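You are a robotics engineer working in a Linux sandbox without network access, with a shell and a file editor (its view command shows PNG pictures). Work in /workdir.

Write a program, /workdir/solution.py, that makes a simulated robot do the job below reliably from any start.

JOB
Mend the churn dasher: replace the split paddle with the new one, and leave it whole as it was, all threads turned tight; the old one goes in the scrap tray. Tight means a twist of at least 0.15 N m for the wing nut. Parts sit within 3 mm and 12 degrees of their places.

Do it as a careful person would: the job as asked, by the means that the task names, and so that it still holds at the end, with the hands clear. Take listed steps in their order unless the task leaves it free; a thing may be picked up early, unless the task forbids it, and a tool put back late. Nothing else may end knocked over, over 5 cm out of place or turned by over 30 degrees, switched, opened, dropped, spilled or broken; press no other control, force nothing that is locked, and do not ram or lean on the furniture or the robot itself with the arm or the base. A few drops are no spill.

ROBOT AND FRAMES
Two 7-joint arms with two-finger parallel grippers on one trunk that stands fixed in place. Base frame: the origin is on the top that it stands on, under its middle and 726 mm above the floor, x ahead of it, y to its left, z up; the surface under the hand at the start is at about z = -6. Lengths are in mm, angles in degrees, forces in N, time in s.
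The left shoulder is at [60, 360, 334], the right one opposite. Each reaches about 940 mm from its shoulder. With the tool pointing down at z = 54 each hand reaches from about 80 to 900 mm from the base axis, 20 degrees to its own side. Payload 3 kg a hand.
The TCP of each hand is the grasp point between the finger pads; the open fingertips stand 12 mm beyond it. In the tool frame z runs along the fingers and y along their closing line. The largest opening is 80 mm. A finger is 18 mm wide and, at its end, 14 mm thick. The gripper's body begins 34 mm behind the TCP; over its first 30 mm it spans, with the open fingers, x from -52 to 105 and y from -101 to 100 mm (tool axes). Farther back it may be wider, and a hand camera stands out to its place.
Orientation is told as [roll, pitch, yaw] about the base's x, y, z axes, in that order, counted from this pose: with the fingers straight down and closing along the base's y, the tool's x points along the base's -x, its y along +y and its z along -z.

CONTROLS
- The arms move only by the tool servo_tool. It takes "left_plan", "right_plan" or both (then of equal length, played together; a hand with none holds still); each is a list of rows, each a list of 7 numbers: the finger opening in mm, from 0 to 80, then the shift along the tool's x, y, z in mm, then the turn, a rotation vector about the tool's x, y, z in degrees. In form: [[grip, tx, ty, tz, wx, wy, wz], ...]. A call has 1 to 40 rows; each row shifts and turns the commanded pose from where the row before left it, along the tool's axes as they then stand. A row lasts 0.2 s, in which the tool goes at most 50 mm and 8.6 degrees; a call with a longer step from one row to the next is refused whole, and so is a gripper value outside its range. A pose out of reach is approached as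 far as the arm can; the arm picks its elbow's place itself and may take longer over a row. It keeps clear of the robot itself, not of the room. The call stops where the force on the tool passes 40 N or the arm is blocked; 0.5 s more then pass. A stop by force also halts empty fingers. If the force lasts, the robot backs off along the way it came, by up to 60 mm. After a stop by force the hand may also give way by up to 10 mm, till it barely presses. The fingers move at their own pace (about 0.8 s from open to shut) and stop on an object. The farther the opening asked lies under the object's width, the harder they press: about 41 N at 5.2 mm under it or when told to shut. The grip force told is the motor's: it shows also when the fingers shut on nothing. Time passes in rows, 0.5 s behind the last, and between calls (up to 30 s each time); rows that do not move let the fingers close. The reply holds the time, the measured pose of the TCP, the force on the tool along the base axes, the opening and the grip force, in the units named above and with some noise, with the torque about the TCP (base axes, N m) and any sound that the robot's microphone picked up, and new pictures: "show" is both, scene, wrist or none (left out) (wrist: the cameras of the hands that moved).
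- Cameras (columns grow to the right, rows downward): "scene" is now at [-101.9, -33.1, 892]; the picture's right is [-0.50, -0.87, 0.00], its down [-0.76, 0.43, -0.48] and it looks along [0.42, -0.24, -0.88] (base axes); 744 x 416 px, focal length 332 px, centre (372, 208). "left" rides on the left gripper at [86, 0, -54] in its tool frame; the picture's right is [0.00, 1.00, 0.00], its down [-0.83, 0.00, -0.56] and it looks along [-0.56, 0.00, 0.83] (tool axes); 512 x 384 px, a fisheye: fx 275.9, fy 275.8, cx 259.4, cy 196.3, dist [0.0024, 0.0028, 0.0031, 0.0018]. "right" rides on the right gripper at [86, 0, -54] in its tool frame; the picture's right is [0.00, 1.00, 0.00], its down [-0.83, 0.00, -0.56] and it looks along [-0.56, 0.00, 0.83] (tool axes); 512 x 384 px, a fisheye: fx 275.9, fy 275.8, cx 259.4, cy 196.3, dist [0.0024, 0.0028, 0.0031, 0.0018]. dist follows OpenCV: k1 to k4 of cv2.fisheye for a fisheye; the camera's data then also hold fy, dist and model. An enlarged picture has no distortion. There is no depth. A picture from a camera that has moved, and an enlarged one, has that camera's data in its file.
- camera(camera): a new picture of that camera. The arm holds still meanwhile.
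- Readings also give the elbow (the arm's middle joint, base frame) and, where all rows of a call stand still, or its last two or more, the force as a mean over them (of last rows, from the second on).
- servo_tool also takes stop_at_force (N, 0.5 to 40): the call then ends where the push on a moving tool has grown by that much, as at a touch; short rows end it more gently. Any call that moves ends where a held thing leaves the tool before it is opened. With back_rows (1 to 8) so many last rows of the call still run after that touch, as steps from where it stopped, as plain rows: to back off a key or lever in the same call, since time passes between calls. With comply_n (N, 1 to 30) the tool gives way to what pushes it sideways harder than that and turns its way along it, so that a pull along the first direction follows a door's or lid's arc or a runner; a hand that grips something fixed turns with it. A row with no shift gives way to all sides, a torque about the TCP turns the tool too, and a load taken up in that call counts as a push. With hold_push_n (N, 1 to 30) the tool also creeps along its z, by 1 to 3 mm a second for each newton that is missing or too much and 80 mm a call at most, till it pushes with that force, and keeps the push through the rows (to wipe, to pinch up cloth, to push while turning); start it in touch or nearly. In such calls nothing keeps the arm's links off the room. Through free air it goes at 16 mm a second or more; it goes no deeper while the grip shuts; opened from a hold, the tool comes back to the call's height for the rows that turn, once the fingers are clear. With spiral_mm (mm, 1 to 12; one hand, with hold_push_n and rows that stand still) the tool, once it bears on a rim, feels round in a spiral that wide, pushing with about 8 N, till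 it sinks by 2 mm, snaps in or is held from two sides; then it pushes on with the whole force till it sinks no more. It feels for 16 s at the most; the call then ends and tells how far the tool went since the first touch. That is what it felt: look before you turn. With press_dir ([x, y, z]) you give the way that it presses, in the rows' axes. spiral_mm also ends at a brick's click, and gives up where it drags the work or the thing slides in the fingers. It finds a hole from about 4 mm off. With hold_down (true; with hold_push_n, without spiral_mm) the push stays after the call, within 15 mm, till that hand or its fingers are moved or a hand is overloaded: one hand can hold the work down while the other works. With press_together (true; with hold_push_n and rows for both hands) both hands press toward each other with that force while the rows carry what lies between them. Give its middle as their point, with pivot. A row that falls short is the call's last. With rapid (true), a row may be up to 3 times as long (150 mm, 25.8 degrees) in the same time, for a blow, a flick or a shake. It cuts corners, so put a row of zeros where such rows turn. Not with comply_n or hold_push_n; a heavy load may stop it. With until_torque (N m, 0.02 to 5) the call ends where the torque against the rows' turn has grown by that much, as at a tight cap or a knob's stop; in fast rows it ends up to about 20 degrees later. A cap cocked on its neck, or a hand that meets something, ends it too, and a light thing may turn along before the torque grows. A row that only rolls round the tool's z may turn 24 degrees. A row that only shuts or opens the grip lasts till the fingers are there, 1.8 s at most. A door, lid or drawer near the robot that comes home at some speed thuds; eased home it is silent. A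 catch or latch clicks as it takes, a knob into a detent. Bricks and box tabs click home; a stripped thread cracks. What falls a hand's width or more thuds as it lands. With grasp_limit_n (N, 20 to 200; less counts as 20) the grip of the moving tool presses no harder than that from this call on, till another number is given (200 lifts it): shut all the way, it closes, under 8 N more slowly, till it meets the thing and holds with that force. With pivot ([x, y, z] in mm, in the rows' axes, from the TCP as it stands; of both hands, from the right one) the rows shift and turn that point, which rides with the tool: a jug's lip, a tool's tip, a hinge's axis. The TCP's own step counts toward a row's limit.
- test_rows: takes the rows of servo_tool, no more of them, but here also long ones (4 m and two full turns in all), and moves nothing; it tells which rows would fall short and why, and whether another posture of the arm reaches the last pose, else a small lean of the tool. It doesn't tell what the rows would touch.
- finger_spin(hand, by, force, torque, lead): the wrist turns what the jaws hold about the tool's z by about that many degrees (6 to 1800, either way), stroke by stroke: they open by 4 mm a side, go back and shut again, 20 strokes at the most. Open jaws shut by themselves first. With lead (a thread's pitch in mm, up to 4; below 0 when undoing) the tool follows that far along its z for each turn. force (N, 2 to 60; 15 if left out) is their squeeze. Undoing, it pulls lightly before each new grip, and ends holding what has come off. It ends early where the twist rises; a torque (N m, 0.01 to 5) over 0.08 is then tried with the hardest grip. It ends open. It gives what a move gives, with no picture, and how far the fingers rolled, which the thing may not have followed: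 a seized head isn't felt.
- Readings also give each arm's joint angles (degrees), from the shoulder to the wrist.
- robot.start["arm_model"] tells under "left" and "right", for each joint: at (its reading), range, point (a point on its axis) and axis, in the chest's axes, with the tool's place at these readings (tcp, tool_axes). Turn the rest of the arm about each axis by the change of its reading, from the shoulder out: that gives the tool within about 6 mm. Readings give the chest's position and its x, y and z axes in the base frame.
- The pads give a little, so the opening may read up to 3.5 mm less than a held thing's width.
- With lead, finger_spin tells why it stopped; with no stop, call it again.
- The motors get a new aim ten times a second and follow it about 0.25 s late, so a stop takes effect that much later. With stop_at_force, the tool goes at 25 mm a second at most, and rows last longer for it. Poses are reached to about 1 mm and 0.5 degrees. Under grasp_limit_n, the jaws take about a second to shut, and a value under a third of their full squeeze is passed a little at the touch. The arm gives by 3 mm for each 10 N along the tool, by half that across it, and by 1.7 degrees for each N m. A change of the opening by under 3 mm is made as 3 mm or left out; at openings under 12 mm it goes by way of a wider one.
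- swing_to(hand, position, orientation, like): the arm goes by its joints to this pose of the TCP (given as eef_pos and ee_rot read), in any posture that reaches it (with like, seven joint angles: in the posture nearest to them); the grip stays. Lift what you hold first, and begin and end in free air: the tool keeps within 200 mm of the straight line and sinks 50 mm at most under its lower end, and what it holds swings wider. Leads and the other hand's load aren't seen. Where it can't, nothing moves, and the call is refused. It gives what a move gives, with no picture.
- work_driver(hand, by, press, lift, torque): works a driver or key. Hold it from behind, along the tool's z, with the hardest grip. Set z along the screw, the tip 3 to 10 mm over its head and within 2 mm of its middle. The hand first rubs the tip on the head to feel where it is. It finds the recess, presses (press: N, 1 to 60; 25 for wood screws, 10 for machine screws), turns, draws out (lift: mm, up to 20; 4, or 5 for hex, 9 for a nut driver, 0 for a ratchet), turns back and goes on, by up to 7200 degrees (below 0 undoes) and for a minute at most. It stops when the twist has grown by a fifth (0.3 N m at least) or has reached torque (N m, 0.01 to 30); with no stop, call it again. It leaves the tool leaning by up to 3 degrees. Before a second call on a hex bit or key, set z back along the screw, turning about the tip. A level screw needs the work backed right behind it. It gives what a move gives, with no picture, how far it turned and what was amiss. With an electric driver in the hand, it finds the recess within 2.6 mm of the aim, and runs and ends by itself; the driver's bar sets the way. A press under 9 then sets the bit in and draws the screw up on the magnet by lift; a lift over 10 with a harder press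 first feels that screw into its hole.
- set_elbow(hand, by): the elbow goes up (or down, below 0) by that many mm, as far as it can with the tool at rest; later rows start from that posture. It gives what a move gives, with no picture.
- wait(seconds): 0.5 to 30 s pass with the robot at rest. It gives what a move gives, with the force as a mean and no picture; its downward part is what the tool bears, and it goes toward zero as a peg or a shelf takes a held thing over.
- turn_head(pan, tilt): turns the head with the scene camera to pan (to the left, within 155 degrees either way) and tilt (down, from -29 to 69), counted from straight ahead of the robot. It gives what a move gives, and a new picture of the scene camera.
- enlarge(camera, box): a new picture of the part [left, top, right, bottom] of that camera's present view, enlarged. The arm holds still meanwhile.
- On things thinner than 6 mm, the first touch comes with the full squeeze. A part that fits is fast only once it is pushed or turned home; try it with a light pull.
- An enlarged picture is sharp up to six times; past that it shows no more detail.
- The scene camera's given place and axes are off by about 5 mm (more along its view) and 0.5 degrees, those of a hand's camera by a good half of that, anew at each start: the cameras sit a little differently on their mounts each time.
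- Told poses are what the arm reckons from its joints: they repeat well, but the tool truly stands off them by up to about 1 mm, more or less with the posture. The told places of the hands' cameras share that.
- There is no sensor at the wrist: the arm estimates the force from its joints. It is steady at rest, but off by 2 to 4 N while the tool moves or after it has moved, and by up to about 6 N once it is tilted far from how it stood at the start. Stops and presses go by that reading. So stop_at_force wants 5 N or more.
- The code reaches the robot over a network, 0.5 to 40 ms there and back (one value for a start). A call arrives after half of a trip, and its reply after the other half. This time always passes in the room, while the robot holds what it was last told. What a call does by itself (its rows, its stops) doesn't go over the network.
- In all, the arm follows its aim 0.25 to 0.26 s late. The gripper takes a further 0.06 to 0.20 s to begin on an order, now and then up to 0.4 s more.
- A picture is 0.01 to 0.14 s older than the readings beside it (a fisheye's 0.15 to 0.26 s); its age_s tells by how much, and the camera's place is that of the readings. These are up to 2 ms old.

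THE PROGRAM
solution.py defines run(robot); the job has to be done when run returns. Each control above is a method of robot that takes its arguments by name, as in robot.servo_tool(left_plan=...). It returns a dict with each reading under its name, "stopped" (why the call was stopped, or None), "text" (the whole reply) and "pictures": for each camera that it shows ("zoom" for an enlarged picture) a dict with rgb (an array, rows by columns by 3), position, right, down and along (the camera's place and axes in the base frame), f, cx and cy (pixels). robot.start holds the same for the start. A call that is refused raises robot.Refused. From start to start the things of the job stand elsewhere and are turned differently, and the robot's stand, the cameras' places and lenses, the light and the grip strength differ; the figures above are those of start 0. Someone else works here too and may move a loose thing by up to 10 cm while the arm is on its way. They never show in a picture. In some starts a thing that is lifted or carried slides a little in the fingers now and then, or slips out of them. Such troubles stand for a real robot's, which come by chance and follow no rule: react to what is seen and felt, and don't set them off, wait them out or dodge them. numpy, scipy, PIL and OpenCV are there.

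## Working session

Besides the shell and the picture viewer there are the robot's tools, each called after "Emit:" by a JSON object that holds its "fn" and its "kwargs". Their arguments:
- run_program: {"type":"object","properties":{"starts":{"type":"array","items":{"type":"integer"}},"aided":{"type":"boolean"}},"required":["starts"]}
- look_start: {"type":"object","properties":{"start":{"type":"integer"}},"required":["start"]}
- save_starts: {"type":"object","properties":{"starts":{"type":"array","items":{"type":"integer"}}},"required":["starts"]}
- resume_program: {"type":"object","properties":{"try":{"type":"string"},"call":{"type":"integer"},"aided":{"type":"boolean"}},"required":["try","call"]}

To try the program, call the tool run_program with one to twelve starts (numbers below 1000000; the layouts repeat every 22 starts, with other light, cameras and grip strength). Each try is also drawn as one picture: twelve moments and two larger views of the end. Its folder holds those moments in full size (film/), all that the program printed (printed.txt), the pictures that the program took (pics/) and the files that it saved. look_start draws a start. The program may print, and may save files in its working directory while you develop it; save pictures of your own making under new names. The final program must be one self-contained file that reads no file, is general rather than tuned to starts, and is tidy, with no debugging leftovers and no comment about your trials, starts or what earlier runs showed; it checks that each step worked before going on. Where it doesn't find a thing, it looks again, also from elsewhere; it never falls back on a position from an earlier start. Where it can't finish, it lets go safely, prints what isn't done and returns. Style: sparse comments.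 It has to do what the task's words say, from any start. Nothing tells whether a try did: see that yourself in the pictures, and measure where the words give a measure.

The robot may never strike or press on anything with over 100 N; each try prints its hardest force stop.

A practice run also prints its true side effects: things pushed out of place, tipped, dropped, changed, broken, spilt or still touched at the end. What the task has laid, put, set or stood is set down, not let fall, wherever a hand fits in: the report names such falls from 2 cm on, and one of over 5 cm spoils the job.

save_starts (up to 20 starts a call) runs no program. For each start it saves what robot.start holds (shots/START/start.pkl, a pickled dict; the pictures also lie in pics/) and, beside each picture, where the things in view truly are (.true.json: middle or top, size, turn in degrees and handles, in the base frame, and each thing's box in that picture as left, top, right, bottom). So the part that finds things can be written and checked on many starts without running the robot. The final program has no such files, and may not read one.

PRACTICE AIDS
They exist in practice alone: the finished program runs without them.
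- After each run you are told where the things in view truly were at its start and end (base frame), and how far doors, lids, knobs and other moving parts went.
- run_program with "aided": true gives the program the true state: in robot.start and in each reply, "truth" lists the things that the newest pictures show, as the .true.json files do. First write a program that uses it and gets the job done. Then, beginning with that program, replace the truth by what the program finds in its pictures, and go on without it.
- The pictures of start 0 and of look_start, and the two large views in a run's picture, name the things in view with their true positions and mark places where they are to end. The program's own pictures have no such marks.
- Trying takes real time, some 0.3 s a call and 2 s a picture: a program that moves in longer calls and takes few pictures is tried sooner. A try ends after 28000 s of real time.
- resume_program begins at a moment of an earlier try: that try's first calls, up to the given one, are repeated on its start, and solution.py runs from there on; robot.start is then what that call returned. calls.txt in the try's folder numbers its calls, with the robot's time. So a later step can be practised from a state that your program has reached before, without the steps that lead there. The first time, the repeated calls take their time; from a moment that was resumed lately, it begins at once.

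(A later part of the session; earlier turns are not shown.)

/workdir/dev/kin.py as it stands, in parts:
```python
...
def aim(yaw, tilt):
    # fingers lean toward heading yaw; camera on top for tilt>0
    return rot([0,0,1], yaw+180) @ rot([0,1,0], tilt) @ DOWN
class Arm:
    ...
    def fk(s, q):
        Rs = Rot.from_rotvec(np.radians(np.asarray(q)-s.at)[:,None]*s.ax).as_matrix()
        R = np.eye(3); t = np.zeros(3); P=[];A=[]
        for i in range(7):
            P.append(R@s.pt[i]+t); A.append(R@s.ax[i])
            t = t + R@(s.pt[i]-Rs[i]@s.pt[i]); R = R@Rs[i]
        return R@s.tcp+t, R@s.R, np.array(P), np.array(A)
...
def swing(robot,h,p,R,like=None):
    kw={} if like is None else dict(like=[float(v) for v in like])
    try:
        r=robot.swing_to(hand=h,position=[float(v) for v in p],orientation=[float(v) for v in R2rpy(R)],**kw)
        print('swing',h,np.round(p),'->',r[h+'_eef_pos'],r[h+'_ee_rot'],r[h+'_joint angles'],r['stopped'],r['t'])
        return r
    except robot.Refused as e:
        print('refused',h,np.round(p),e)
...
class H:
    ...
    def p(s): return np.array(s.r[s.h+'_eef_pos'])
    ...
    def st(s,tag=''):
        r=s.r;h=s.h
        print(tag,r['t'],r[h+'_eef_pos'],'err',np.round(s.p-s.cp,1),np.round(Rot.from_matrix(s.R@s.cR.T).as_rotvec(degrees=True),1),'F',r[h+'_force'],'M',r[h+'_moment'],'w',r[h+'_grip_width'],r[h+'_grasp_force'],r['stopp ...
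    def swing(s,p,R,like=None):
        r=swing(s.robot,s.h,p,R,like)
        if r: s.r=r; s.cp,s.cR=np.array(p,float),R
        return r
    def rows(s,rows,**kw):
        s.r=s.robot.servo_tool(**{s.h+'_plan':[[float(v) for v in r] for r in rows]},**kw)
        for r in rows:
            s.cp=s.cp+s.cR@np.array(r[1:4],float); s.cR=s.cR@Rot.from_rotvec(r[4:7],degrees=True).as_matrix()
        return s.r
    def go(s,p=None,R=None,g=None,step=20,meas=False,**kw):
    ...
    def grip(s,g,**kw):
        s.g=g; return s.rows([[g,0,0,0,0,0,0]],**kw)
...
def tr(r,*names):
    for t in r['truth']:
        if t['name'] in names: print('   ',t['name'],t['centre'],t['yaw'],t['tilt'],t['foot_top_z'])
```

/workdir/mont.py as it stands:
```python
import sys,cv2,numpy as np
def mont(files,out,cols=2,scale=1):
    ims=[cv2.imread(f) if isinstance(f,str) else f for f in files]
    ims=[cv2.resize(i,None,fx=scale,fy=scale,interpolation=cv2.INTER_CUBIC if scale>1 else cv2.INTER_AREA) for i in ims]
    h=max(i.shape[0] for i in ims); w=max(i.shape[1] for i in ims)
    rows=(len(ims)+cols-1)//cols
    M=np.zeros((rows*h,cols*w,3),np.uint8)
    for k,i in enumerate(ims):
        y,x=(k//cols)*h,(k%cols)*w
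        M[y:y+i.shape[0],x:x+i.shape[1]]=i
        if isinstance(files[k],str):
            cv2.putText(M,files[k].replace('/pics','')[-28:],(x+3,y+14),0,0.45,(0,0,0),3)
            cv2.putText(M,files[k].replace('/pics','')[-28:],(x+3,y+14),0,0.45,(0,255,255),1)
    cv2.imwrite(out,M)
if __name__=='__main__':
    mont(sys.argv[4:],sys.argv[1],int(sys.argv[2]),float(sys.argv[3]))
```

Emit:
{"fn": "run_program", "kwargs": {"starts": [11], "aided": true}}

```text
start 11: the program ran to its end; ended at 181 s after 142 calls; force stops 0; side effects: none; picture: runs/008_start11/film.png
truly, at the start (base frame, mm): paddle middle [91.0, 45.0, 14.0], turned -80.0 degrees; spacer middle [216.0, 132.0, 118.0], turned -88.0 degrees; paddle middle [216.0, 132.0, 143.0], turned 2.0 degrees; brass collar middle [216.0, 132.0, 165.0], turned -88.0 degrees; wing nut middle [216.0, 132.0, 179.0], turned -88.0 degrees; split paddle middle [216.0, 132.0, 94.0], turned -88.0 degrees; dash scrap top [369.0, -310.0, 0.0], turned -97.0 degrees; leaflet middle [602.0, -92.0, 128.0], turned -92.0 degrees
truly, at the end (base frame, mm): paddle middle [91.0, 45.0, 14.0], turned -80.0 degrees; spacer middle [270.0, -19.0, 3.0], turned -88.0 degrees; paddle middle [330.0, 70.0, 14.0], turned 2.0 degrees; brass collar middle [330.0, -59.0, 0.0], turned -87.0 degrees; wing nut middle [330.0, 0.0, 6.0], turned 95.0 degrees; split paddle middle [249.0, -124.0, 14.0], turned -88.0 degrees; dash scrap top [369.0, -310.0, 0.0], turned -97.0 degrees; leaflet middle [602.0, -92.0, 128.0], turned -92.0 degrees; scrap tray middle [369.0, -310.0, 13.0], turned -97.0 degrees
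 w 40.0 0.2  
at 145.8 [216.0, 132.3, 124.6] err [ 0.   0.3 -0.4] [ 0.2  0.  -0.1] F [-2.6, 0.7, 2.5] M [-0.3, -0.12, 0.02] w 40.0 0.1  
spacer 147.0 [216.0, 132.1, 124.6] err [ 0.   0.1 -0.4] [ 0.2  0.  -0.1] F [-2.6, 0.8, 2.7] M [-0.32, -0.14, 0.01] w 23.2 24.7  
up 148.4 [215.8, 131.5, 200.0] err [-0.2 -0.5 -1. ] [ 0.1  0.  -0.1] F [-1.1, 0.4, 0.7] M [-0.01, -0.03, -0.01] w 23.2 24.1  
over 152.2 [270.2, -19.7, 15.6] err [ 0.2  0.3 -0.4] [ 0.2  0.  -0.1] F [-1.7, 1.7, 1.1] M [-0.13, -0.19, 0.07] w 23.2 24.1  
put 154.3 [269.5, -19.6, 10.4] err [-0.5  0.4  3.4] [ 0.2  0.  -0.1] F [-1.2, 1.6, 3.8] M [-0.24, -0.09, 0.05] w 23.2 23.7 stopped in row 8 (right hand): the force on the tool changed by as much as was asked; the commanded pose now lies on the row's line, as far along as the tool got ["stopped in row 8 (right hand): the force on the tool changed by as much as was asked; the commanded pose now lies on the row's line, as far along as the tool got"]
left it 156.2 [269.9, -19.6, 40.2] err [ 0.4  0.  -0.2] [ 0.1  0.  -0.2] F [-2.0, 1.1, 2.2] M [-0.21, -0.33, -0.14] w 40.3 0.1  
at 161.7 [216.2, 107.5, 103.7] err [ 0.2  0.5 -0.3] [ 0.1  0.  -0.1] F [-1.4, 1.3, 3.0] M [-0.04, -0.11, 0.07] w 30.2 0.0  
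split 162.9 [216.6, 107.2, 103.6] err [ 0.6  0.2 -0.4] [ 0.1  0.1 -0.1] F [0.8, 1.2, 2.8] M [-0.04, -0.04, -0.01] w 8.1 24.1  
up 164.6 [215.5, 106.5, 211.5] err [-0.5 -0.5 -0.5] [ 0.1 -0.1 -0.1] F [-1.2, 1.4, 1.3] M [-0.11, -0.14, -0.06] w 8.1 23.5  
over 171.1 [250.6, -149.9, 29.5] err [ 0.6  0.1 -0.5] [ 0.1 -0.1  0. ] F [-2.2, 1.3, 3.8] M [-0.34, -0.17, 0.03] w 8.1 23.8  
put 173.4 [249.6, -150.4, 23.6] err [-0.4 -0.4  2.6] [ 0.1  0.  -0.1] F [-1.5, -0.3, 3.3] M [-0.11, -0.1, 0.04] w 8.1 24.2 stopped in row 9 (right hand): the force on the tool changed by as much as was asked; the commanded pose now lies on the row's line, as far along as the tool got ["stopped in row 9 (right hand): the force on the tool changed by as much as was asked; the commanded pose now lies on the row's line, as far along as the tool got"]
left it 175.2 [249.6, -150.0, 53.8] err [0.  0.4 0.2] [ 0.   0.  -0.1] F [-1.2, 2.6, -0.3] M [-0.13, -0.07, -0.13] w 29.9 0.0  
    paddle [91.0, 45.0, 14.0] -80.0 0 [-4.0, 32.0]
    spacer [270.0, -19.0, 3.0] -88.0 0 [-4.0, 10.0]
    paddle [330.0, 70.0, 14.0] 2.0 0 [-4.0, 32.0]
    brass collar [330.0, -59.0, 0.0] -87.0 0 [-4.0, 4.0]
    wing nut [330.0, 0.0, 6.0] 95.0 0 [-4.0, 16.0]
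    split paddle [249.0, -124.0, 14.0] -88.0 0 [-4.0, 32.0]
```

```bash
cd /workdir; R=$(ls -d runs/* | tail -1); head -28 $R/printed.txt;  python3 mont.py v/b.png 4 0.85 $(ls $R/pics/*zoom.png)
```

```text
swing left [400 500 450] -> [399.4, 499.8, 449.6] [0.0, -0.1, 0.2] [-8.3, -35.8, -10.8, 134.7, -6.4, 80.5, -15.9] None 1.3
swing right [216. 132. 239.] -> [216.1, 132.3, 238.8] [0.2, 0.0, 1.8] [82.6, 1.6, -10.2, 131.5, 0.5, 46.7, 70.3] None 4.7
8 1.4 -4.1 [ 0.3  0.2 -2.7]     wing nut [216.0, 132.0, 184.0] 94.0 0 [174.0, 194.0]
9 1.4 -3.2 [ 0.8  0.  -2.4]     wing nut [216.0, 132.0, 184.0] -85.0 0 [174.0, 194.0]
10 1.4 -6.9 [ 0.1  0.2 -2.7]     wing nut [216.0, 132.0, 185.0] 95.0 0 [175.0, 195.0]
11 1.0 -4.6 [-0.1  0.2 -2.3]     wing nut [216.0, 132.0, 185.0] -85.0 0 [175.0, 195.0]
12 0.4 0.3 [ 0.  0. -0.]     wing nut [216.0, 132.0, 188.0] 95.0 0 [178.0, 199.0]
up 93.2 [215.8, 131.8, 209.9] err [-0.2 -0.2 -0.1] [-0.1 -0.1 -0.1] F [-0.1, -0.5, -0.5] M [-0.03, 0.1, 0.09] w 37.4 23.8  
over 97.1 [330.6, 0.3, 19.3] err [0.6 0.3 0.3] [-0.1 -0.1 -0.1] F [-0.4, 0.4, 1.7] M [-0.05, -0.01, 0.36] w 37.4 24.1  
put 99.7 [330.6, 0.1, 12.1] err [0.6 0.1 2.1] [-0.1 -0.1 -0.1] F [-0.9, 0.2, 2.3] M [-0.02, -0.05, 0.27] w 37.4 23.9 stopped in row 10 (right hand): the force on the tool changed by as much as was asked; the commanded pose now lies on the row's line, as far along as the tool got ["stopped in row 10 (right hand): the force on the tool changed by as much as was asked; the commanded pose now lies on the row's line, as far along as the tool got"]
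left it 101.6 [329.7, -0.2, 41.9] err [-0.9 -0.3 -0.2] [-0.1 -0.1 -0.1] F [0.8, 0.7, -0.2] M [-0.07, 0.22, -0.04] w 50.2 0.1  
collar 111.2 [215.8, 132.2, 174.2] err [-0.2  0.2  0.2] [ 0.1  0.2 -0.1] F [-1.4, 0.9, 2.5] M [-0.05, -0.05, 0.16] w 23.2 24.0  
over 116.2 [329.1, -60.0, 15.4] err [-0.9  0.   0.4] [-0.   0.2 -0.1] F [-0.6, 0.2, 0.5] M [0.12, 0.02, 0.25] w 23.2 24.0  
put 118.8 [329.6, -59.6, 8.2] err [-0.4  0.4  2.2] [-0.   0.2 -0.1] F [-0.5, 0.7, 1.0] M [-0.13, 0.14, 0.34] w 23.2 23.7 stopped in row 9 (right hand): the force on the tool changed by as much as was asked; the commanded pose now lies on the row's line, as far along as the tool got ["stopped in row 9 (right hand): the force on the tool changed by as much as was asked; the commanded pose now lies on the row's line, as far along as the tool got"]
left it 120.7 [329.3, -59.5, 38.3] err [-0.3  0.1  0.1] [ 0.1  0.2 -0.1] F [0.3, 0.3, 1.1] M [-0.03, -0.05, 0.13] w 40.3 0.1  
paddle 129.0 [215.9, 131.8, 155.2] err [-0.1 -0.2  0.2] [-0.   0.2 -0.1] F [-0.3, -0.4, 0.5] M [0.12, 0.14, 0.15] w 20.0 24.4  
up 130.3 [215.8, 130.7, 218.0] err [-0.2 -1.3  0. ] [-0.   0.3 -0.1] F [-0.9, 0.4, 1.4] M [0.11, -0.08, 0.08] w 20.0 24.0  
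over 134.0 [330.0, 69.6, 32.1] err [ 0.  -0.4  0.1] [ 0.1  0.  -0.1] F [-0.7, -1.5, 0.3] M [0.11, 0.0, 0.34] w 20.0 24.0  
put 136.3 [330.2, 69.6, 25.0] err [ 0.2 -0.4  2. ] [ 0.1  0.1 -0.1] F [-0.7, -0.9, 2.9] M [0.1, -0.06, 0.32] w 20.0 24.1 stopped in row 9 (right hand): the force on the tool changed by as much as was asked; the commanded pose now lies on the row's line, as far along as the tool got ["stopped in row 9 (right hand): the force on the tool changed by as much as was asked; the commanded pose now lies on the row's line, as far along as the tool got"]
left it 138.4 [329.8, 68.7, 54.6] err [-0.4 -0.9 -0.4] [ 0.1  0.  -0. ] F [0.4, 1.0, -0.6] M [0.0, 0.13, 0.11] w 40.0 0.2  
at 145.8 [216.0, 132.3, 124.6] err [ 0.   0.3 -0.4] [ 0.2  0.  -0.1] F [-2.6, 0.7, 2.5] M [-0.3, -0.12, 0.02] w 40.0 0.1  
spacer 147.0 [216.0, 132.1, 124.6] err [ 0.   0.1 -0.4] [ 0.2  0.  -0.1] F [-2.6, 0.8, 2.7] M [-0.32, -0.14, 0.01] w 23.2 24.7  
up 148.4 [215.8, 131.5, 200.0] err [-0.2 -0.5 -1. ] [ 0.1  0.  -0.1] F [-1.1, 0.4, 0.7] M [-0.01, -0.03, -0.01] w 23.2 24.1  
over 152.2 [270.2, -19.7, 15.6] err [ 0.2  0.3 -0.4] [ 0.2  0.  -0.1] F [-1.7, 1.7, 1.1] M [-0.13, -0.19, 0.07] w 23.2 24.1  
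put 154.3 [269.5, -19.6, 10.4] err [-0.5  0.4  3.4] [ 0.2  0.  -0.1] F [-1.2, 1.6, 3.8] M [-0.24, -0.09, 0.05] w 23.2 23.7 stopped in row 8 (right hand): the force on the tool changed by as much as was asked; the commanded pose now lies on the row's line, as far along as the tool got ["stopped in row 8 (right hand): the force on the tool changed by as much as was asked; the commanded pose now lies on the row's line, as far along as the tool got"]
left it 156.2 [269.9, -19.6, 40.2] err [ 0.4  0.  -0.2] [ 0.1  0.  -0.2] F [-2.0, 1.1, 2.2] M [-0.21, -0.33, -0.14] w 40.3 0.1  
at 161.7 [216.2, 107.5, 103.7] err [ 0.2  0.5 -0.3] [ 0.1  0.  -0.1] F [-1.4, 1.3, 3.0] M [-0.04, -0.11, 0.07] w 30.2 0.0  
split 162.9 [216.6, 107.2, 103.6] err [ 0.6  0.2 -0.4] [ 0.1  0.1 -0.1] F [0.8, 1.2, 2.8] M [-0.04, -0.04, -0.01] w 8.1 24.1  
```

View /workdir/v/b.png

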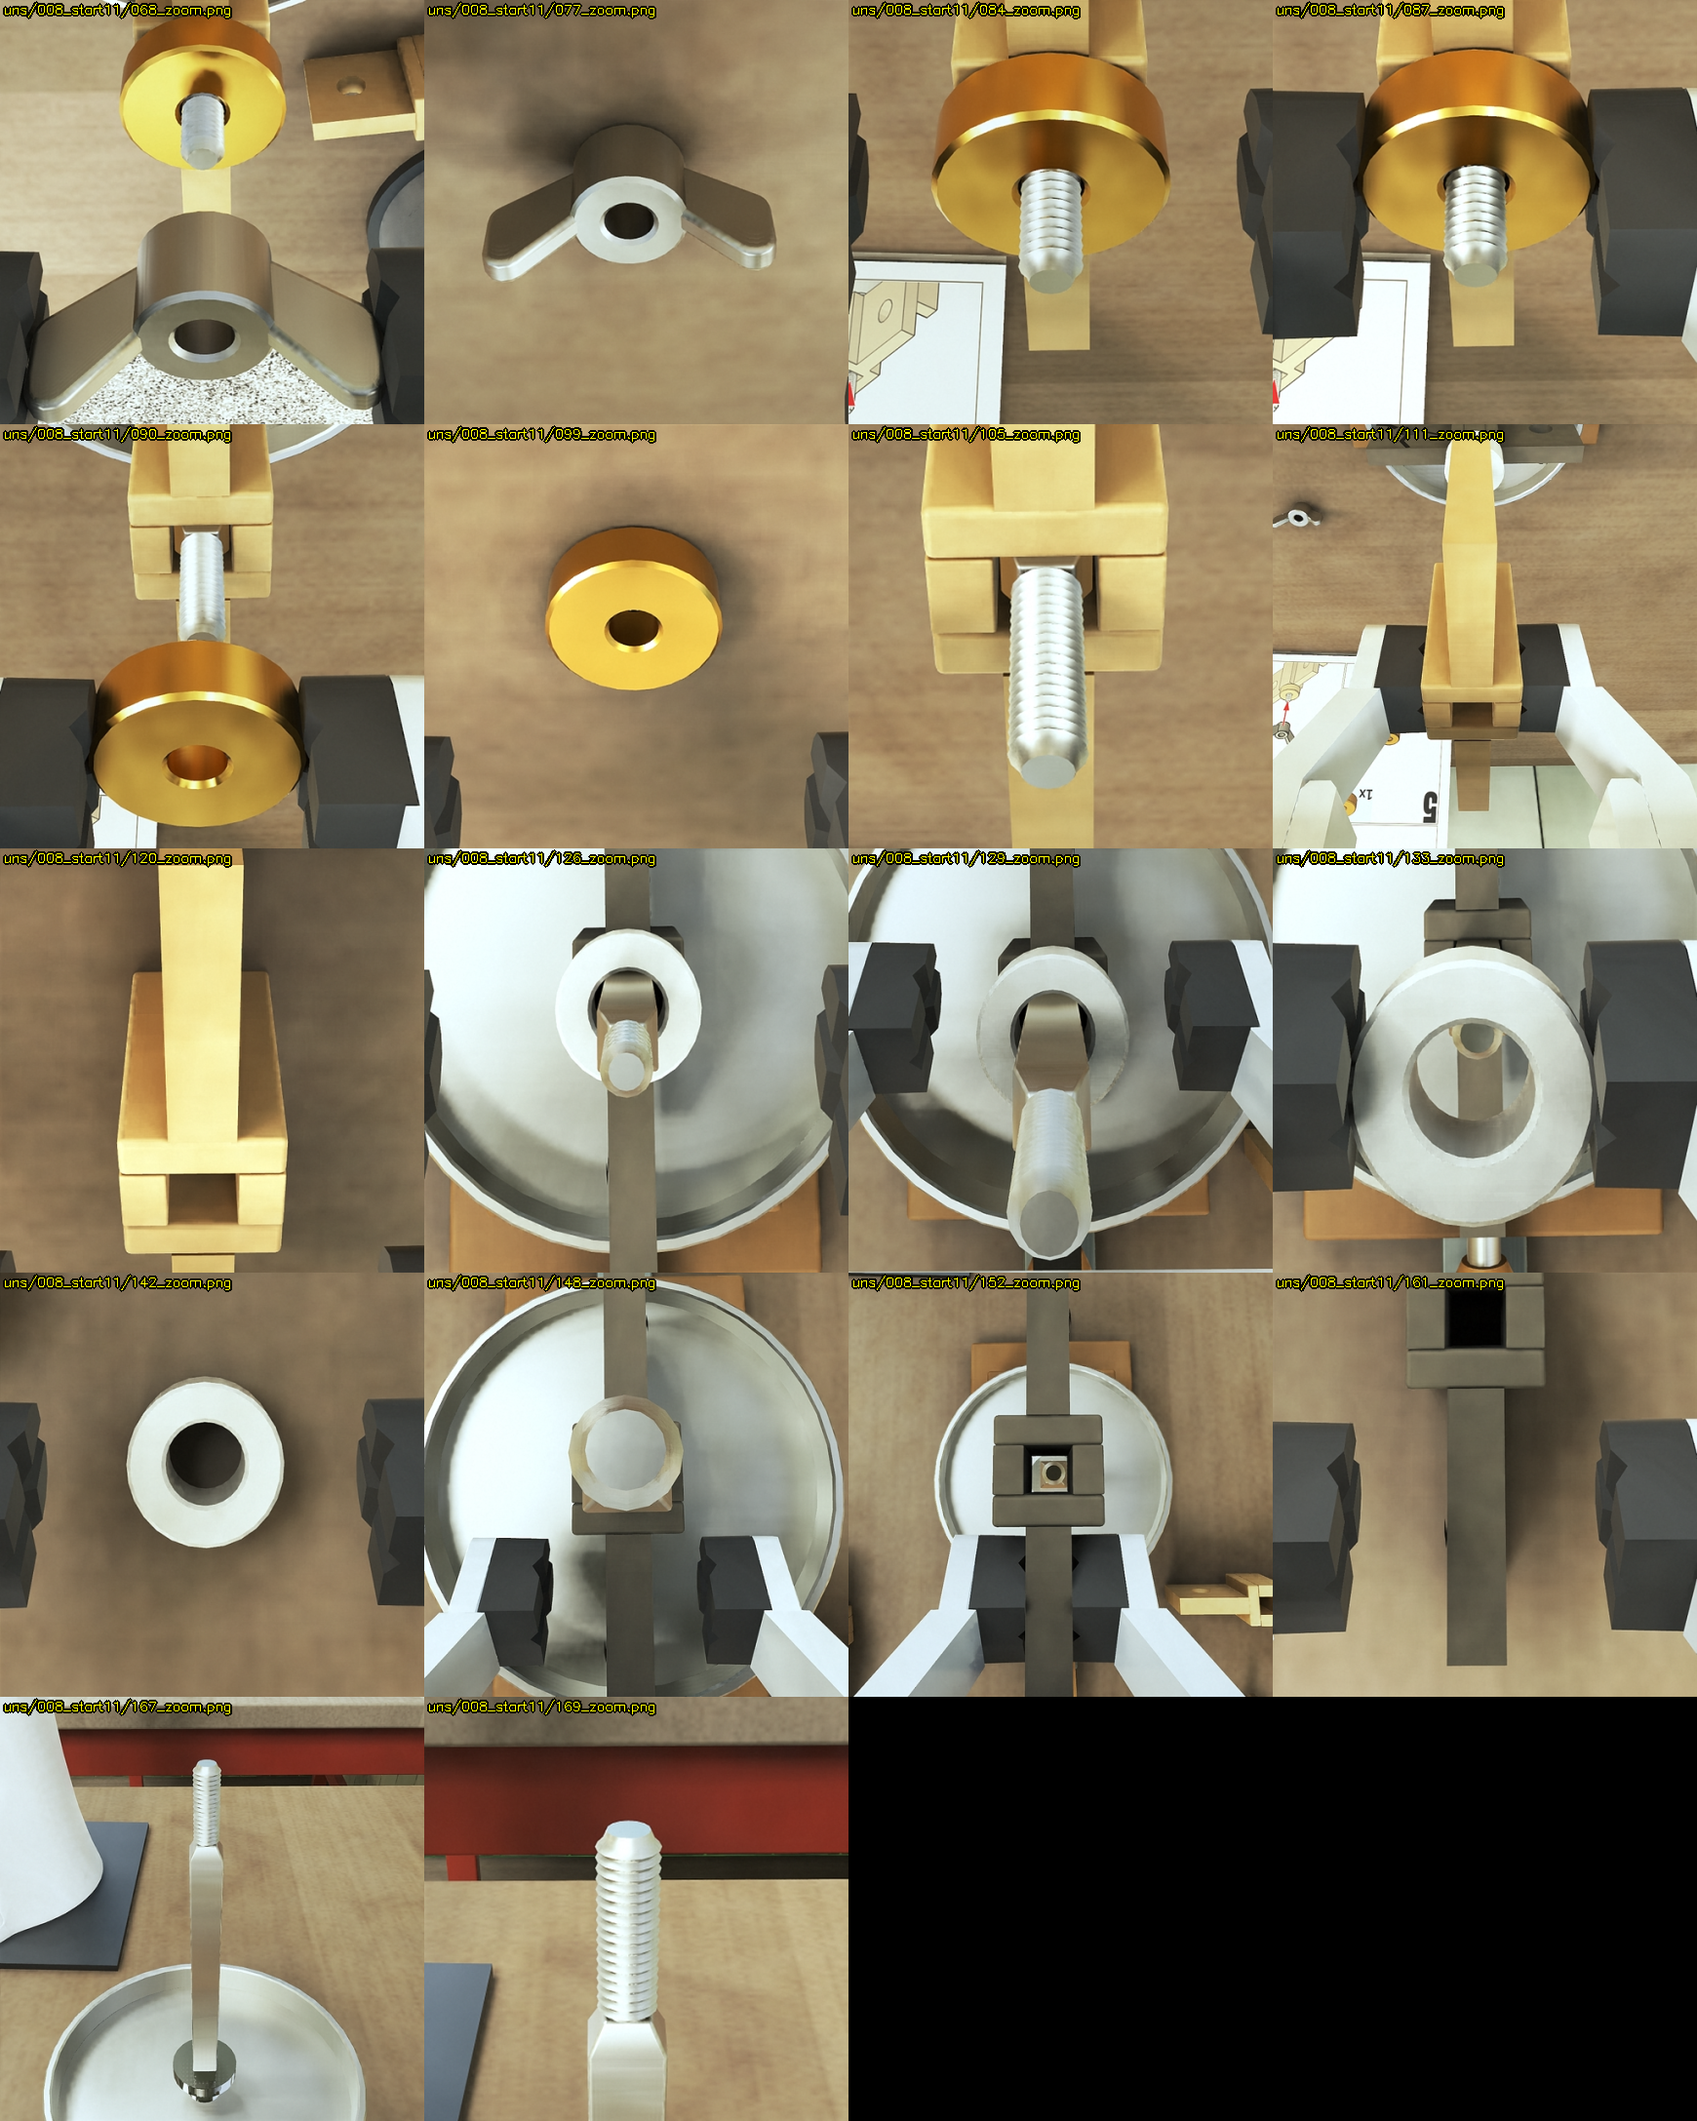

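```bash
cd /workdir; sed -i "s/r\['stopped'\] or ''/(r['stopped'] or '')[:70]/; s/not l.startswith(('left_'/not l.startswith(('stopped','left_'/" dev/kin.py; cat > dev/e5.py <<'E'
def run(robot):
    N=np.array([216,132,179.]); yaw=-88; z0=-4
    A=lambda z: np.array([N[0],N[1],z0+z])
    h=H(robot,'right'); h.cp=A(130)+[0,-70,0]; h.cR=aim(yaw+180,80)
    def take(x,y,dz,g,R):
        h.go([h.cp[0],h.cp[1],z0+250],step=40);h.go([x,y,z0+250],R,g=g,step=40);h.go([x,y,z0+dz],step=40);h.grip(0)
        h.go([x,y,z0+200+dz],step=40)
    def on(z,dz,g,off=(0,0,0)):
        h.go(A(200+dz)+off,step=40);h.go(A(186+dz)+off);h.st('over')
        h.go(A(z+dz-3)+off,step=4,stop_at_force=8);h.st('down');h.cp[2]=h.p[2]
        h.grip(g);h.st('open');tr(h.r,'wing nut','brass collar','paddle','spacer','split paddle') if z>160 else 0
    R=aim(yaw+180,45)
    take(249.6,-150,28,30,R);on(80,28,30,(1,-25,0))
    take(270,-19.5,14.5,40,R);on(116,14.5,40,(1,0,0))
    R=aim(yaw+90+180,0)
    take(330,70,29,40,R);on(130,29,40,(1,0,0))
    take(330,-59.5,13,40,R);on(165,13,40,(1,0,0))
    take(330,0,16,50,R)
    h.go(A(220),step=40);h.go(A(186+16));h.st('over')
    h.rows([[0,0,0,0,0,0,-22.5]]*8)
    h.go(A(170+16),step=1,stop_at_force=6);h.st('down');h.cp[2]=h.p[2];tr(h.r,'wing nut')
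    for k in range(20):
        if k<3:
            h.rows([[0,0,0,0,0,0,15]]*12,hold_push_n=4)
        else:
            h.rows([[0,0,0,0.5,0,0,0]]+[[0,0,0,0,0,0,10]]*18,until_torque=0.4)
        h.st(k);tr(h.r,'wing nut')
        if h.r['stopped']: break
        h.g=50;h.rows([[50,0,0,0,0,0,0]]+[[50,0,0,0,0,0,-22.5]]*8);h.grip(0)
    print(h.r['text'])
    for k in range(12):
        h.rows([[0,0,0,0,0,0,1]]*2);h.st('more');tr(h.r,'wing nut','split paddle')
E
cat dev/kin.py dev/e5.py > solution.py
```

```text
(no output)
```

Emit:
{"fn": "resume_program", "kwargs": {"try": "008_start11", "call": 142, "aided": true}}

```text
start 11: the program ran to its end; ended at 372 s after 97 calls; force stops 1, the hardest at 57 N; side effects: dash nut is still touched; dash paddle split was dropped, not set down; picture: runs/009_start11/film.png
truly, at the start (base frame, mm): paddle middle [91.0, 45.0, 14.0], turned -80.0 degrees; spacer middle [216.0, 132.0, 118.0], turned -88.0 degrees; paddle middle [216.0, 132.0, 143.0], turned 2.0 degrees; brass collar middle [216.0, 132.0, 165.0], turned -88.0 degrees; wing nut middle [216.0, 132.0, 179.0], turned -88.0 degrees; split paddle middle [216.0, 132.0, 94.0], turned -88.0 degrees; dash scrap top [369.0, -310.0, 0.0], turned -97.0 degrees; leaflet middle [602.0, -92.0, 128.0], turned -92.0 degrees
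truly, at the end (base frame, mm): paddle middle [91.0, 45.0, 14.0], turned -80.0 degrees; spacer middle [217.0, 132.0, 119.0], turned -93.0 degrees; paddle middle [216.0, 132.0, 144.0], turned 0.0 degrees; brass collar middle [238.0, 462.0, 7.0], turned -100.0 degrees; wing nut middle [216.0, 132.0, 179.0], turned 162.0 degrees; split paddle middle [216.0, 132.0, 94.0], turned -88.0 degrees; dash scrap top [369.0, -310.0, 0.0], turned -97.0 degrees
3.5  ['stops so far: 1, the hardest at 57 N']
    wing nut [216.0, 132.0, 179.0] 163.0 0 [169.0, 189.0]
    split paddle [216.0, 132.0, 94.0] -88.0 0 [76.0, 112.0]
more 365.4 [216.3, 132.2, 182.9] err [ 0.3  0.2 -6.2] [  0.2   0.3 128.5] F [-1.0, 0.1, 0.9] M [0.08, -0.01, 1.45] w 20.0 23.6  ['stops so far: 1, the hardest at 57 N']
    wing nut [216.0, 132.0, 179.0] 163.0 0 [169.0, 189.0]
    split paddle [216.0, 132.0, 94.0] -88.0 0 [76.0, 112.0]
more 366.4 [216.4, 132.1, 182.9] err [ 0.4  0.1 -6.2] [  0.3   0.2 128.5] F [-3.4, -0.1, 0.9] M [-0.06, -0.05, 1.46] w 21.2 24.1  ['stops so far: 1, the hardest at 57 N']
    wing nut [216.0, 132.0, 179.0] 163.0 0 [169.0, 189.0]
    split paddle [216.0, 132.0, 94.0] -88.0 0 [76.0, 112.0]
more 367.3 [216.7, 132.0, 182.9] err [ 0.7  0.  -6.2] [  0.4   0.7 128.9] F [-0.2, -0.4, 0.1] M [-0.03, -0.07, 1.6] w 22.0 23.6  ['stops so far: 1, the hardest at 57 N']
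    wing nut [216.0, 132.0, 179.0] 163.0 0 [169.0, 189.0]
    split paddle [216.0, 132.0, 94.0] -88.0 0 [76.0, 112.0]
more 368.2 [216.5, 132.1, 182.9] err [ 0.5  0.1 -6.2] [  0.4   0.8 129.3] F [-1.8, -0.2, 0.5] M [0.01, -0.13, 1.77] w 23.2 23.9  ['stops so far: 1, the hardest at 57 N']
    wing nut [216.0, 132.0, 179.0] 163.0 0 [169.0, 189.0]
    split paddle [216.0, 132.0, 94.0] -88.0 0 [76.0, 112.0]
more 369.2 [216.1, 132.2, 182.8] err [ 0.1  0.2 -6.3] [1.000e-01 4.000e-01 1.293e+02] F [-1.7, -0.3, 0.6] M [0.13, -0.11, 1.95] w 24.6 24.1  ['stops so far: 1, the hardest at 57 N']
    wing nut [216.0, 132.0, 179.0] 162.0 0 [169.0, 189.0]
    split paddle [216.0, 132.0, 94.0] -88.0 0 [76.0, 112.0]
more 370.1 [216.6, 132.1, 182.8] err [ 0.6  0.1 -6.3] [1.000e-01 3.000e-01 1.298e+02] F [-1.6, -0.7, 0.9] M [0.09, -0.03, 2.07] w 25.8 23.6  ['stops so far: 1, the hardest at 57 N']
    wing nut [216.0, 132.0, 179.0] 162.0 0 [169.0, 189.0]
    split paddle [216.0, 132.0, 94.0] -88.0 0 [76.0, 112.0]
more 371.0 [216.1, 132.2, 182.8] err [ 0.1  0.2 -6.3] [  0.2   0.2 130.1] F [-0.5, 0.1, 1.3] M [-0.09, 0.04, 2.41] w 27.3 23.8  ['stops so far: 1, the hardest at 57 N']
    wing nut [216.0, 132.0, 179.0] 162.0 0 [169.0, 189.0]
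    split paddle [216.0, 132.0, 94.0] -88.0 0 [76.0, 112.0]
more 371.9 [216.2, 132.2, 182.8] err [ 0.2  0.2 -6.3] [1.000e-01 4.000e-01 1.305e+02] F [0.6, -0.2, 1.6] M [0.05, 0.1, 2.65] w 28.7 24.0  ['stops so far: 1, the hardest at 57 N']
    wing nut [216.0, 132.0, 179.0] 162.0 0 [169.0, 189.0]
    split paddle [216.0, 132.0, 94.0] -88.0 0 [76.0, 112.0]
```

```bash
cd /workdir; R=$(ls -d runs/* | tail -1); grep -v '^left\|^right\|^chest\|^over\|^open' $R/printed.txt | head -62 | cut -c1-230
```

```text
down 192.4 [217.8, 108.0, 187.1] err [ 0.8  1.  86.1] [ 0.1  0.1 -0. ] F [-1.6, 1.6, 1.8] M [-0.18, -0.1, 0.1] w 8.1 24.1 stopped in row 8 (right hand): the force on the tool changed by as muc 
down 205.0 [217.7, 133.0, 173.4] err [ 0.7  1.  49.9] [ 0.   0.  -0.1] F [-3.1, 0.5, 2.7] M [-0.15, -0.07, -0.08] w 23.2 24.5 stopped in row 8 (right hand): the force on the tool changed by as muc ['stops so far: 1, the hardest at
down 218.6 [217.9, 132.9, 188.0] err [ 0.9  0.9 36. ] [-0.2  0.1 -0.1] F [-1.4, 0.4, 0.5] M [-0.11, -0.08, 0.1] w 20.0 23.8 stopped in row 8 (right hand): the force on the tool changed by as muc ['stops so far: 1, the hardest at 5
down 231.8 [218.2, 133.5, 191.5] err [ 1.2  1.5 20.5] [-0.   0.2 -0. ] F [-0.5, -0.2, 1.4] M [0.11, 0.04, 0.18] w 23.2 24.0 stopped in row 3 (right hand): the force on the tool changed by as muc ['stops so far: 1, the hardest at 5
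    paddle [91.0, 45.0, 14.0] -80.0 0 [-4.0, 32.0]
    spacer [216.0, 132.0, 119.0] -92.0 0 [112.0, 126.0]
    paddle [216.0, 132.0, 144.0] 0.0 0 [126.0, 162.0]
    brass collar [218.0, 144.0, 173.0] 10.0 104 [158.0, 187.0]
    wing nut [330.0, 0.0, 6.0] 95.0 0 [-4.0, 16.0]
    split paddle [216.0, 132.0, 94.0] -87.0 0 [76.0, 112.0]
down 246.8 [216.8, 133.5, 194.6] err [ 0.8  1.5 12.6] [ 0.  -0.1 -0.2] F [-1.3, -0.5, 2.2] M [0.08, -0.1, 0.3] w 37.4 24.6 stopped in row 7 (right hand): the force on the tool changed by as muc ['stops so far: 1, the hardest at 57
    wing nut [217.0, 133.0, 189.0] -85.0 0 [179.0, 199.0]
0 250.0 [216.5, 132.3, 191.9] err [ 0.5  0.3 -2.7] [-0.1  0.1 -0.5] F [-2.5, -6.3, 1.7] M [0.43, 0.06, 0.14] w 37.4 24.4  ['stops so far: 1, the hardest at 57 N']
    wing nut [216.0, 132.0, 185.0] 94.0 0 [175.0, 195.0]
1 257.5 [215.2, 132.0, 190.1] err [-0.8  0.  -4.5] [-0.   0.3  0.4] F [-6.3, -4.4, 3.8] M [0.11, 0.09, 0.33] w 37.4 23.9  ['stops so far: 1, the hardest at 57 N']
    wing nut [216.0, 132.0, 185.0] -85.0 0 [175.0, 195.0]
2 264.7 [215.0, 132.2, 189.0] err [-1.   0.2 -5.6] [0.1 0.3 0.4] F [-5.1, -4.5, 0.4] M [0.39, 0.19, 0.18] w 37.4 24.2  ['stops so far: 1, the hardest at 57 N']
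    wing nut [216.0, 132.0, 184.0] 95.0 0 [174.0, 194.0]
3 273.4 [215.2, 132.4, 187.5] err [-0.8  0.4 -6.6] [-0.1  0.1  0.2] F [-6.5, -3.8, -0.2] M [0.35, -0.02, 0.16] w 37.4 24.2  ['stops so far: 1, the hardest at 57 N']
    wing nut [216.0, 132.0, 184.0] -85.0 0 [174.0, 194.0]
4 282.3 [215.3, 132.2, 187.2] err [-0.7  0.2 -6.4] [-0.3  0.3  0.3] F [-6.9, -2.3, 0.8] M [0.09, -0.11, 0.16] w 37.4 23.9  ['stops so far: 1, the hardest at 57 N']
    wing nut [216.0, 132.0, 183.0] 95.0 0 [173.0, 193.0]
5 291.2 [215.6, 132.2, 186.7] err [-0.4  0.2 -6.4] [-0.   0.3  0.3] F [-5.4, -4.0, 1.7] M [0.0, 0.02, 0.02] w 37.4 24.1  ['stops so far: 1, the hardest at 57 N']
    wing nut [216.0, 132.0, 183.0] -85.0 0 [173.0, 193.0]
6 299.4 [215.4, 132.0, 186.1] err [-0.6  0.  -6.5] [-0.2  0.2  0.2] F [-6.9, -0.7, 0.6] M [0.12, -0.05, 0.27] w 37.4 24.2  ['stops so far: 1, the hardest at 57 N']
    wing nut [216.0, 132.0, 182.0] 95.0 0 [172.0, 192.0]
7 308.7 [214.8, 132.3, 186.0] err [-1.2  0.3 -6.1] [-0.2  0.3  0.4] F [-6.7, -5.0, 1.9] M [0.03, -0.01, 0.18] w 37.4 23.4  ['stops so far: 1, the hardest at 57 N']
    wing nut [216.0, 132.0, 182.0] -85.0 0 [172.0, 192.0]
8 317.4 [215.2, 132.2, 184.9] err [-0.8  0.2 -6.7] [-0.3 -0.   0.3] F [-5.2, -2.1, 1.6] M [0.12, -0.05, 0.1] w 37.4 23.6  ['stops so far: 1, the hardest at 57 N']
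    wing nut [216.0, 132.0, 181.0] 95.0 0 [171.0, 191.0]
9 326.1 [215.0, 132.4, 184.9] err [-1.   0.4 -6.2] [-0.2  0.2  0.1] F [-7.0, -4.3, 1.3] M [0.1, -0.15, 0.22] w 37.4 23.8  ['stops so far: 1, the hardest at 57 N']
    wing nut [216.0, 132.0, 181.0] -84.0 0 [171.0, 191.0]
10 335.4 [215.2, 132.1, 184.6] err [-0.8  0.1 -6. ] [-0.2  0.3 -0.1] F [-5.5, -4.4, 1.3] M [0.27, 0.12, 0.3] w 37.4 24.5  ['stops so far: 1, the hardest at 57 N']
    wing nut [216.0, 132.0, 180.0] 96.0 0 [170.0, 190.0]
11 344.3 [214.9, 132.2, 183.6] err [-1.1  0.2 -6.5] [-0.1  0.3  0.2] F [-5.9, -2.9, 0.9] M [0.25, -0.15, 0.29] w 37.4 24.1  ['stops so far: 1, the hardest at 57 N']
    wing nut [216.0, 132.0, 180.0] -85.0 0 [170.0, 190.0]
12 353.6 [217.6, 132.0, 183.6] err [ 1.6  0.  -6. ] [-0.2 -0.2 -0. ] F [0.2, -5.0, 1.6] M [-0.05, -0.12, 0.43] w 14.5 24.3  ['stops so far: 1, the hardest at 57 N']
    wing nut [216.0, 132.0, 179.0] 163.0 0 [169.0, 189.0]
13 360.8 [216.4, 132.1, 182.9] err [ 0.4  0.1 -6.2] [1.000e-01 5.000e-01 1.275e+02] F [-2.7, -0.8, 0.8] M [0.07, -0.16, 0.71] w 15.7 24.4 stopped in row 8 (right hand): the torque grew by the amount asked; th ['stops so far: 1, th
    wing nut [216.0, 132.0, 179.0] 163.0 0 [169.0, 189.0]
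t: 360.8
head pan, tilt: [-11.4, 67.7]
stops so far: 1, the hardest at 57 N
stopped in row 8 (right hand): the torque grew by the amount asked; the commanded pose is now the measured one
more 361.7 [216.5, 132.1, 182.9] err [ 0.5  0.1 -6.2] [1.000e-01 5.000e-01 1.278e+02] F [-0.4, -1.4, 0.3] M [0.18, -0.06, 1.16] w 15.9 23.7  ['stops so far: 1, the hardest at 57 N']
    wing nut [216.0, 132.0, 179.0] 163.0 0 [169.0, 189.0]
    split paddle [216.0, 132.0, 94.0] -88.0 0 [76.0, 112.0]
more 362.7 [216.5, 132.1, 182.9] err [ 0.5  0.1 -6.2] [  0.2   0.4 128.2] F [-1.0, -1.2, 0.9] M [0.17, -0.12, 1.2] w 16.8 23.9  ['stops so far: 1, the hardest at 57 N']
    wing nut [216.0, 132.0, 179.0] 163.0 0 [169.0, 189.0]
    split paddle [216.0, 132.0, 94.0] -88.0 0 [76.0, 112.0]
more 363.6 [216.2, 132.2, 182.9] err [ 0.2  0.2 -6.2] [  0.3   0.3 128.3] F [-1.2, 0.3, 0.6] M [-0.02, -0.07, 1.31] w 17.7 23.8  ['stops so far: 1, the hardest at 57 N']
    wing nut [216.0, 132.0, 179.0] 163.0 0 [169.0, 189.0]
    split paddle [216.0, 132.0, 94.0] -88.0 0 [76.0, 112.0]
more 364.5 [216.5, 132.1, 182.9] err [ 0.5  0.1 -6.2] [  0.3   0.5 128.2] F [-1.1, -0.1, 2.1] M [0.1, -0.04, 1.37] w 18.8 23.5  ['stops so far: 1, the hardest at 57 N']
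    wing nut [216.0, 132.0, 179.0] 163.0 0 [169.0, 189.0]
    split paddle [216.0, 132.0, 94.0] -88.0 0 [76.0, 112.0]
more 365.4 [216.3, 132.2, 182.9] err [ 0.3  0.2 -6.2] [  0.2   0.3 128.5] F [-1.0, 0.1, 0.9] M [0.08, -0.01, 1.45] w 20.0 23.6  ['stops so far: 1, the hardest at 57 N']
    wing nut [216.0, 132.0, 179.0] 163.0 0 [169.0, 189.0]
    split paddle [216.0, 132.0, 94.0] -88.0 0 [76.0, 112.0]
more 366.4 [216.4, 132.1, 182.9] err [ 0.4  0.1 -6.2] [  0.3   0.2 128.5] F [-3.4, -0.1, 0.9] M [-0.06, -0.05, 1.46] w 21.2 24.1  ['stops so far: 1, the hardest at 57 N']
    wing nut [216.0, 132.0, 179.0] 163.0 0 [169.0, 189.0]
    split paddle [216.0, 132.0, 94.0] -88.0 0 [76.0, 112.0]
```

```bash
cd /workdir; cat > dev/e6.py <<'E'
def run(robot):
    s=robot.start
    a=Arm(s,'right')
    swing(robot,'left',[300,600,500],aim(180,0))
    for q in ([40,-10,20,120,10,70,30],[40,-10,60,120,-40,70,30],[0,-10,100,120,-40,70,30],[-60,10,150,120,-40,70,30],[40,-10,20,120,10,70,-170],[40,-10,20,120,10,70,-165],[40,-10,20,120,10,70,100]):
        p,R,_,_=a.fk(q); t=time.time(); print(q); swing(robot,'right',p,R,like=q); print(round(time.time()-t,1))
    q=[70,0,0,110,0,70,25]
    for z in (230,205,195,186): swing(robot,'right',[216,132,z],aim(182,0),like=q)
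    swing(robot,'right',[216,132,260],aim(182,0),like=q)
    swing(robot,'right',[300,-60,260],aim(182,0),like=q)
    for z in (60,40,25,15): swing(robot,'right',[300,-60,z],aim(182,0),like=q)
    swing(robot,'right',[300,-60,300],aim(182,0),like=q)
    swing(robot,'right',[600,-450,380],aim(182,0),like=q)
    swing(robot,'right',[600,-450,220],aim(182,0),like=q)
    t=time.time();swing(robot,'right',[600,250,220],aim(182,0),like=q); print(round(time.time()-t,1))
E
cat dev/kin.py dev/e6.py > solution.py
```

```text
(no output)
```

Emit:
{"fn": "run_program", "kwargs": {"starts": [11]}}

```text
start 11: the program ran to its end; ended at 44 s after 22 calls; force stops 0; side effects: none; picture: runs/010_start11/film.png
truly, at the start (base frame, mm): paddle middle [91.0, 45.0, 14.0], turned -80.0 degrees; spacer middle [216.0, 132.0, 118.0], turned -88.0 degrees; paddle middle [216.0, 132.0, 143.0], turned 2.0 degrees; brass collar middle [216.0, 132.0, 165.0], turned -88.0 degrees; wing nut middle [216.0, 132.0, 179.0], turned -88.0 degrees; split paddle middle [216.0, 132.0, 94.0], turned -88.0 degrees; dash scrap top [369.0, -310.0, 0.0], turned -97.0 degrees; leaflet middle [602.0, -92.0, 128.0], turned -92.0 degrees
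truly, at the end (base frame, mm): paddle middle [91.0, 45.0, 14.0], turned -80.0 degrees; spacer middle [216.0, 132.0, 118.0], turned -88.0 degrees; paddle middle [216.0, 132.0, 143.0], turned 2.0 degrees; brass collar middle [216.0, 132.0, 165.0], turned -88.0 degrees; wing nut middle [216.0, 132.0, 179.0], turned -88.0 degrees; split paddle middle [216.0, 132.0, 94.0], turned -88.0 degrees; dash scrap top [369.0, -310.0, 0.0], turned -97.0 degrees; spout oiler middle [689.0, -618.0, 71.0], turned -88.0 degrees; scrap tray middle [369.0, -310.0, 13.0], turned -97.0 degrees; leaflet middle [602.0, -92.0, 128.0], turned -92.0 degrees
0]
refused right [ 67. 172. 405.] it found no way there; nothing moved
0.1
[0, -10, 100, 120, -40, 70, 30]
refused right [ 71. 177. 346.] it found no way there; nothing moved
0.1
[-60, 10, 150, 120, -40, 70, 30]
swing right [170. 160. 414.] -> [169.4, 159.4, 414.0] [-30.5, -11.5, 77.9] [-54.1, 10.8, 144.7, 119.9, -41.2, 70.7, 30.9] None 8.8
2.2
[40, -10, 20, 120, 10, 70, -170]
swing right [287.  92. 394.] -> [286.8, 92.4, 393.9] [-5.7, -1.9, -133.7] [37.7, -10.0, 22.1, 119.8, 10.3, 70.3, -170.2] None 14.9
2.9
[40, -10, 20, 120, 10, 70, -165]
swing right [287.  92. 394.] -> [286.9, 92.3, 393.8] [-5.4, -2.3, -138.8] [37.3, -10.1, 22.5, 119.8, 10.3, 70.3, -165.1] None 15.8
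0.6
[40, -10, 20, 120, 10, 70, 100]
swing right [287.  92. 394.] -> [286.7, 92.4, 394.0] [-1.7, 5.8, -43.7] [38.1, -10.1, 21.8, 120.0, 10.4, 70.0, 99.6] None 22.7
3.0
swing right [216 132 230] -> [215.8, 132.2, 229.4] [0.0, 0.0, 1.8] [105.1, 3.0, -32.7, 131.9, 2.3, 45.7, 69.0] None 25.3
swing right [216 132 205] -> [215.8, 132.2, 205.5] [0.0, 0.1, 1.7] [104.3, 5.9, -31.9, 132.9, 4.7, 42.3, 67.3] None 26.1
swing right [216 132 195] -> [216.1, 132.2, 195.1] [0.0, 0.0, 1.7] [103.9, 7.2, -31.4, 133.2, 5.8, 40.9, 66.5] None 26.8
swing right [216 132 186] -> [215.9, 132.5, 185.9] [0.0, 0.0, 1.8] [103.5, 8.3, -31.0, 133.4, 6.8, 39.7, 65.8] None 27.6
swing right [216 132 260] -> [216.6, 131.9, 260.4] [0.1, -0.1, 2.1] [80.5, -0.4, -8.1, 130.3, -0.1, 50.0, 70.4] None 29.4
swing right [300 -60 260] -> [300.2, -59.9, 260.1] [0.2, 0.3, 2.1] [29.9, -24.5, 21.8, 153.7, 12.0, 49.9, 40.0] None 31.5
swing right [300 -60  60] -> [300.0, -60.4, 60.2] [0.0, 0.0, 1.8] [99.7, 16.1, -39.3, 155.4, 40.6, 15.6, 20.2] None 34.2
swing right [300 -60  40] -> [300.1, -59.7, 40.0] [0.0, 0.0, 1.9] [93.4, 20.1, -31.5, 153.3, 48.4, 13.9, 14.1] None 35.2
swing right [300 -60  25] -> [299.9, -59.8, 24.7] [0.0, 0.0, 1.8] [92.7, 23.8, -29.4, 151.3, 56.8, 13.7, 7.7] None 36.1
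swing right [300 -60  15] -> [299.7, -60.4, 14.8] [0.0, 0.0, 1.8] [87.9, 25.1, -24.4, 150.5, 57.9, 11.9, 6.4] None 37.0
swing right [300 -60 300] -> [299.8, -60.5, 300.4] [0.1, 0.1, 2.2] [30.7, -28.5, 19.9, 150.5, 11.4, 56.9, 40.0] None 39.3
swing right [ 600 -450  380] -> [600.3, -449.0, 380.0] [0.0, 0.2, 2.1] [26.2, -2.1, -35.1, 113.4, -1.3, 68.5, -10.4] None 42.4
swing right [ 600 -450  220] -> [600.2, -450.2, 219.7] [0.0, 0.1, 2.2] [27.7, 10.4, -37.8, 125.8, 8.7, 46.4, -17.8] None 44.4
refused right [600 250 220] it found no way there; nothing moved
0.1
```

```bash
cd /workdir; cat > dev/e6.py <<'E'
def run(robot):
    s=robot.start
    a=Arm(s,'right')
    swing(robot,'left',[300,700,500],aim(180,0))
    q=[70,0,0,110,0,70,25]
    swing(robot,'right',[560,-450,380],aim(182,0),like=q)
    swing(robot,'right',[560,-450,200],aim(182,0),like=q)
    swing(robot,'right',[600,-90,150],aim(182,0),like=q)
    swing(robot,'right',[330,-100,250],aim(182,0),like=q)
    swing(robot,'right',[330,100,150],aim(90,0),like=q)
    swing(robot,'right',[110,150,150],aim(90,0),like=q)
    r=swing(robot,'right',[300,0,250],aim(90,0),like=q)
    for z in (30,80,130,250,400,550):
      for yaw in (90,0):
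        swing(robot,'right',[300,0,z],aim(yaw,0),like=[50,0,0,120,0,50,100 if yaw==90 else -130])
        R=aim(yaw,0); d=R.T@[-5,0,0]
        t=robot.test_rows(right_plan=[[10,*(R.T@[-140,0,0]),0,0,0]]+[[10,*d,0,0,0]]*39)['text']
        import re
        m=re.search(r'\(row (\d+): ([^;]*);([^;]*)',t)
        print('z',z,yaw,m and (165-5*int(m[1]),m[2],m[3]))
E
cat dev/kin.py dev/e6.py > solution.py
```

```text
(no output)
```

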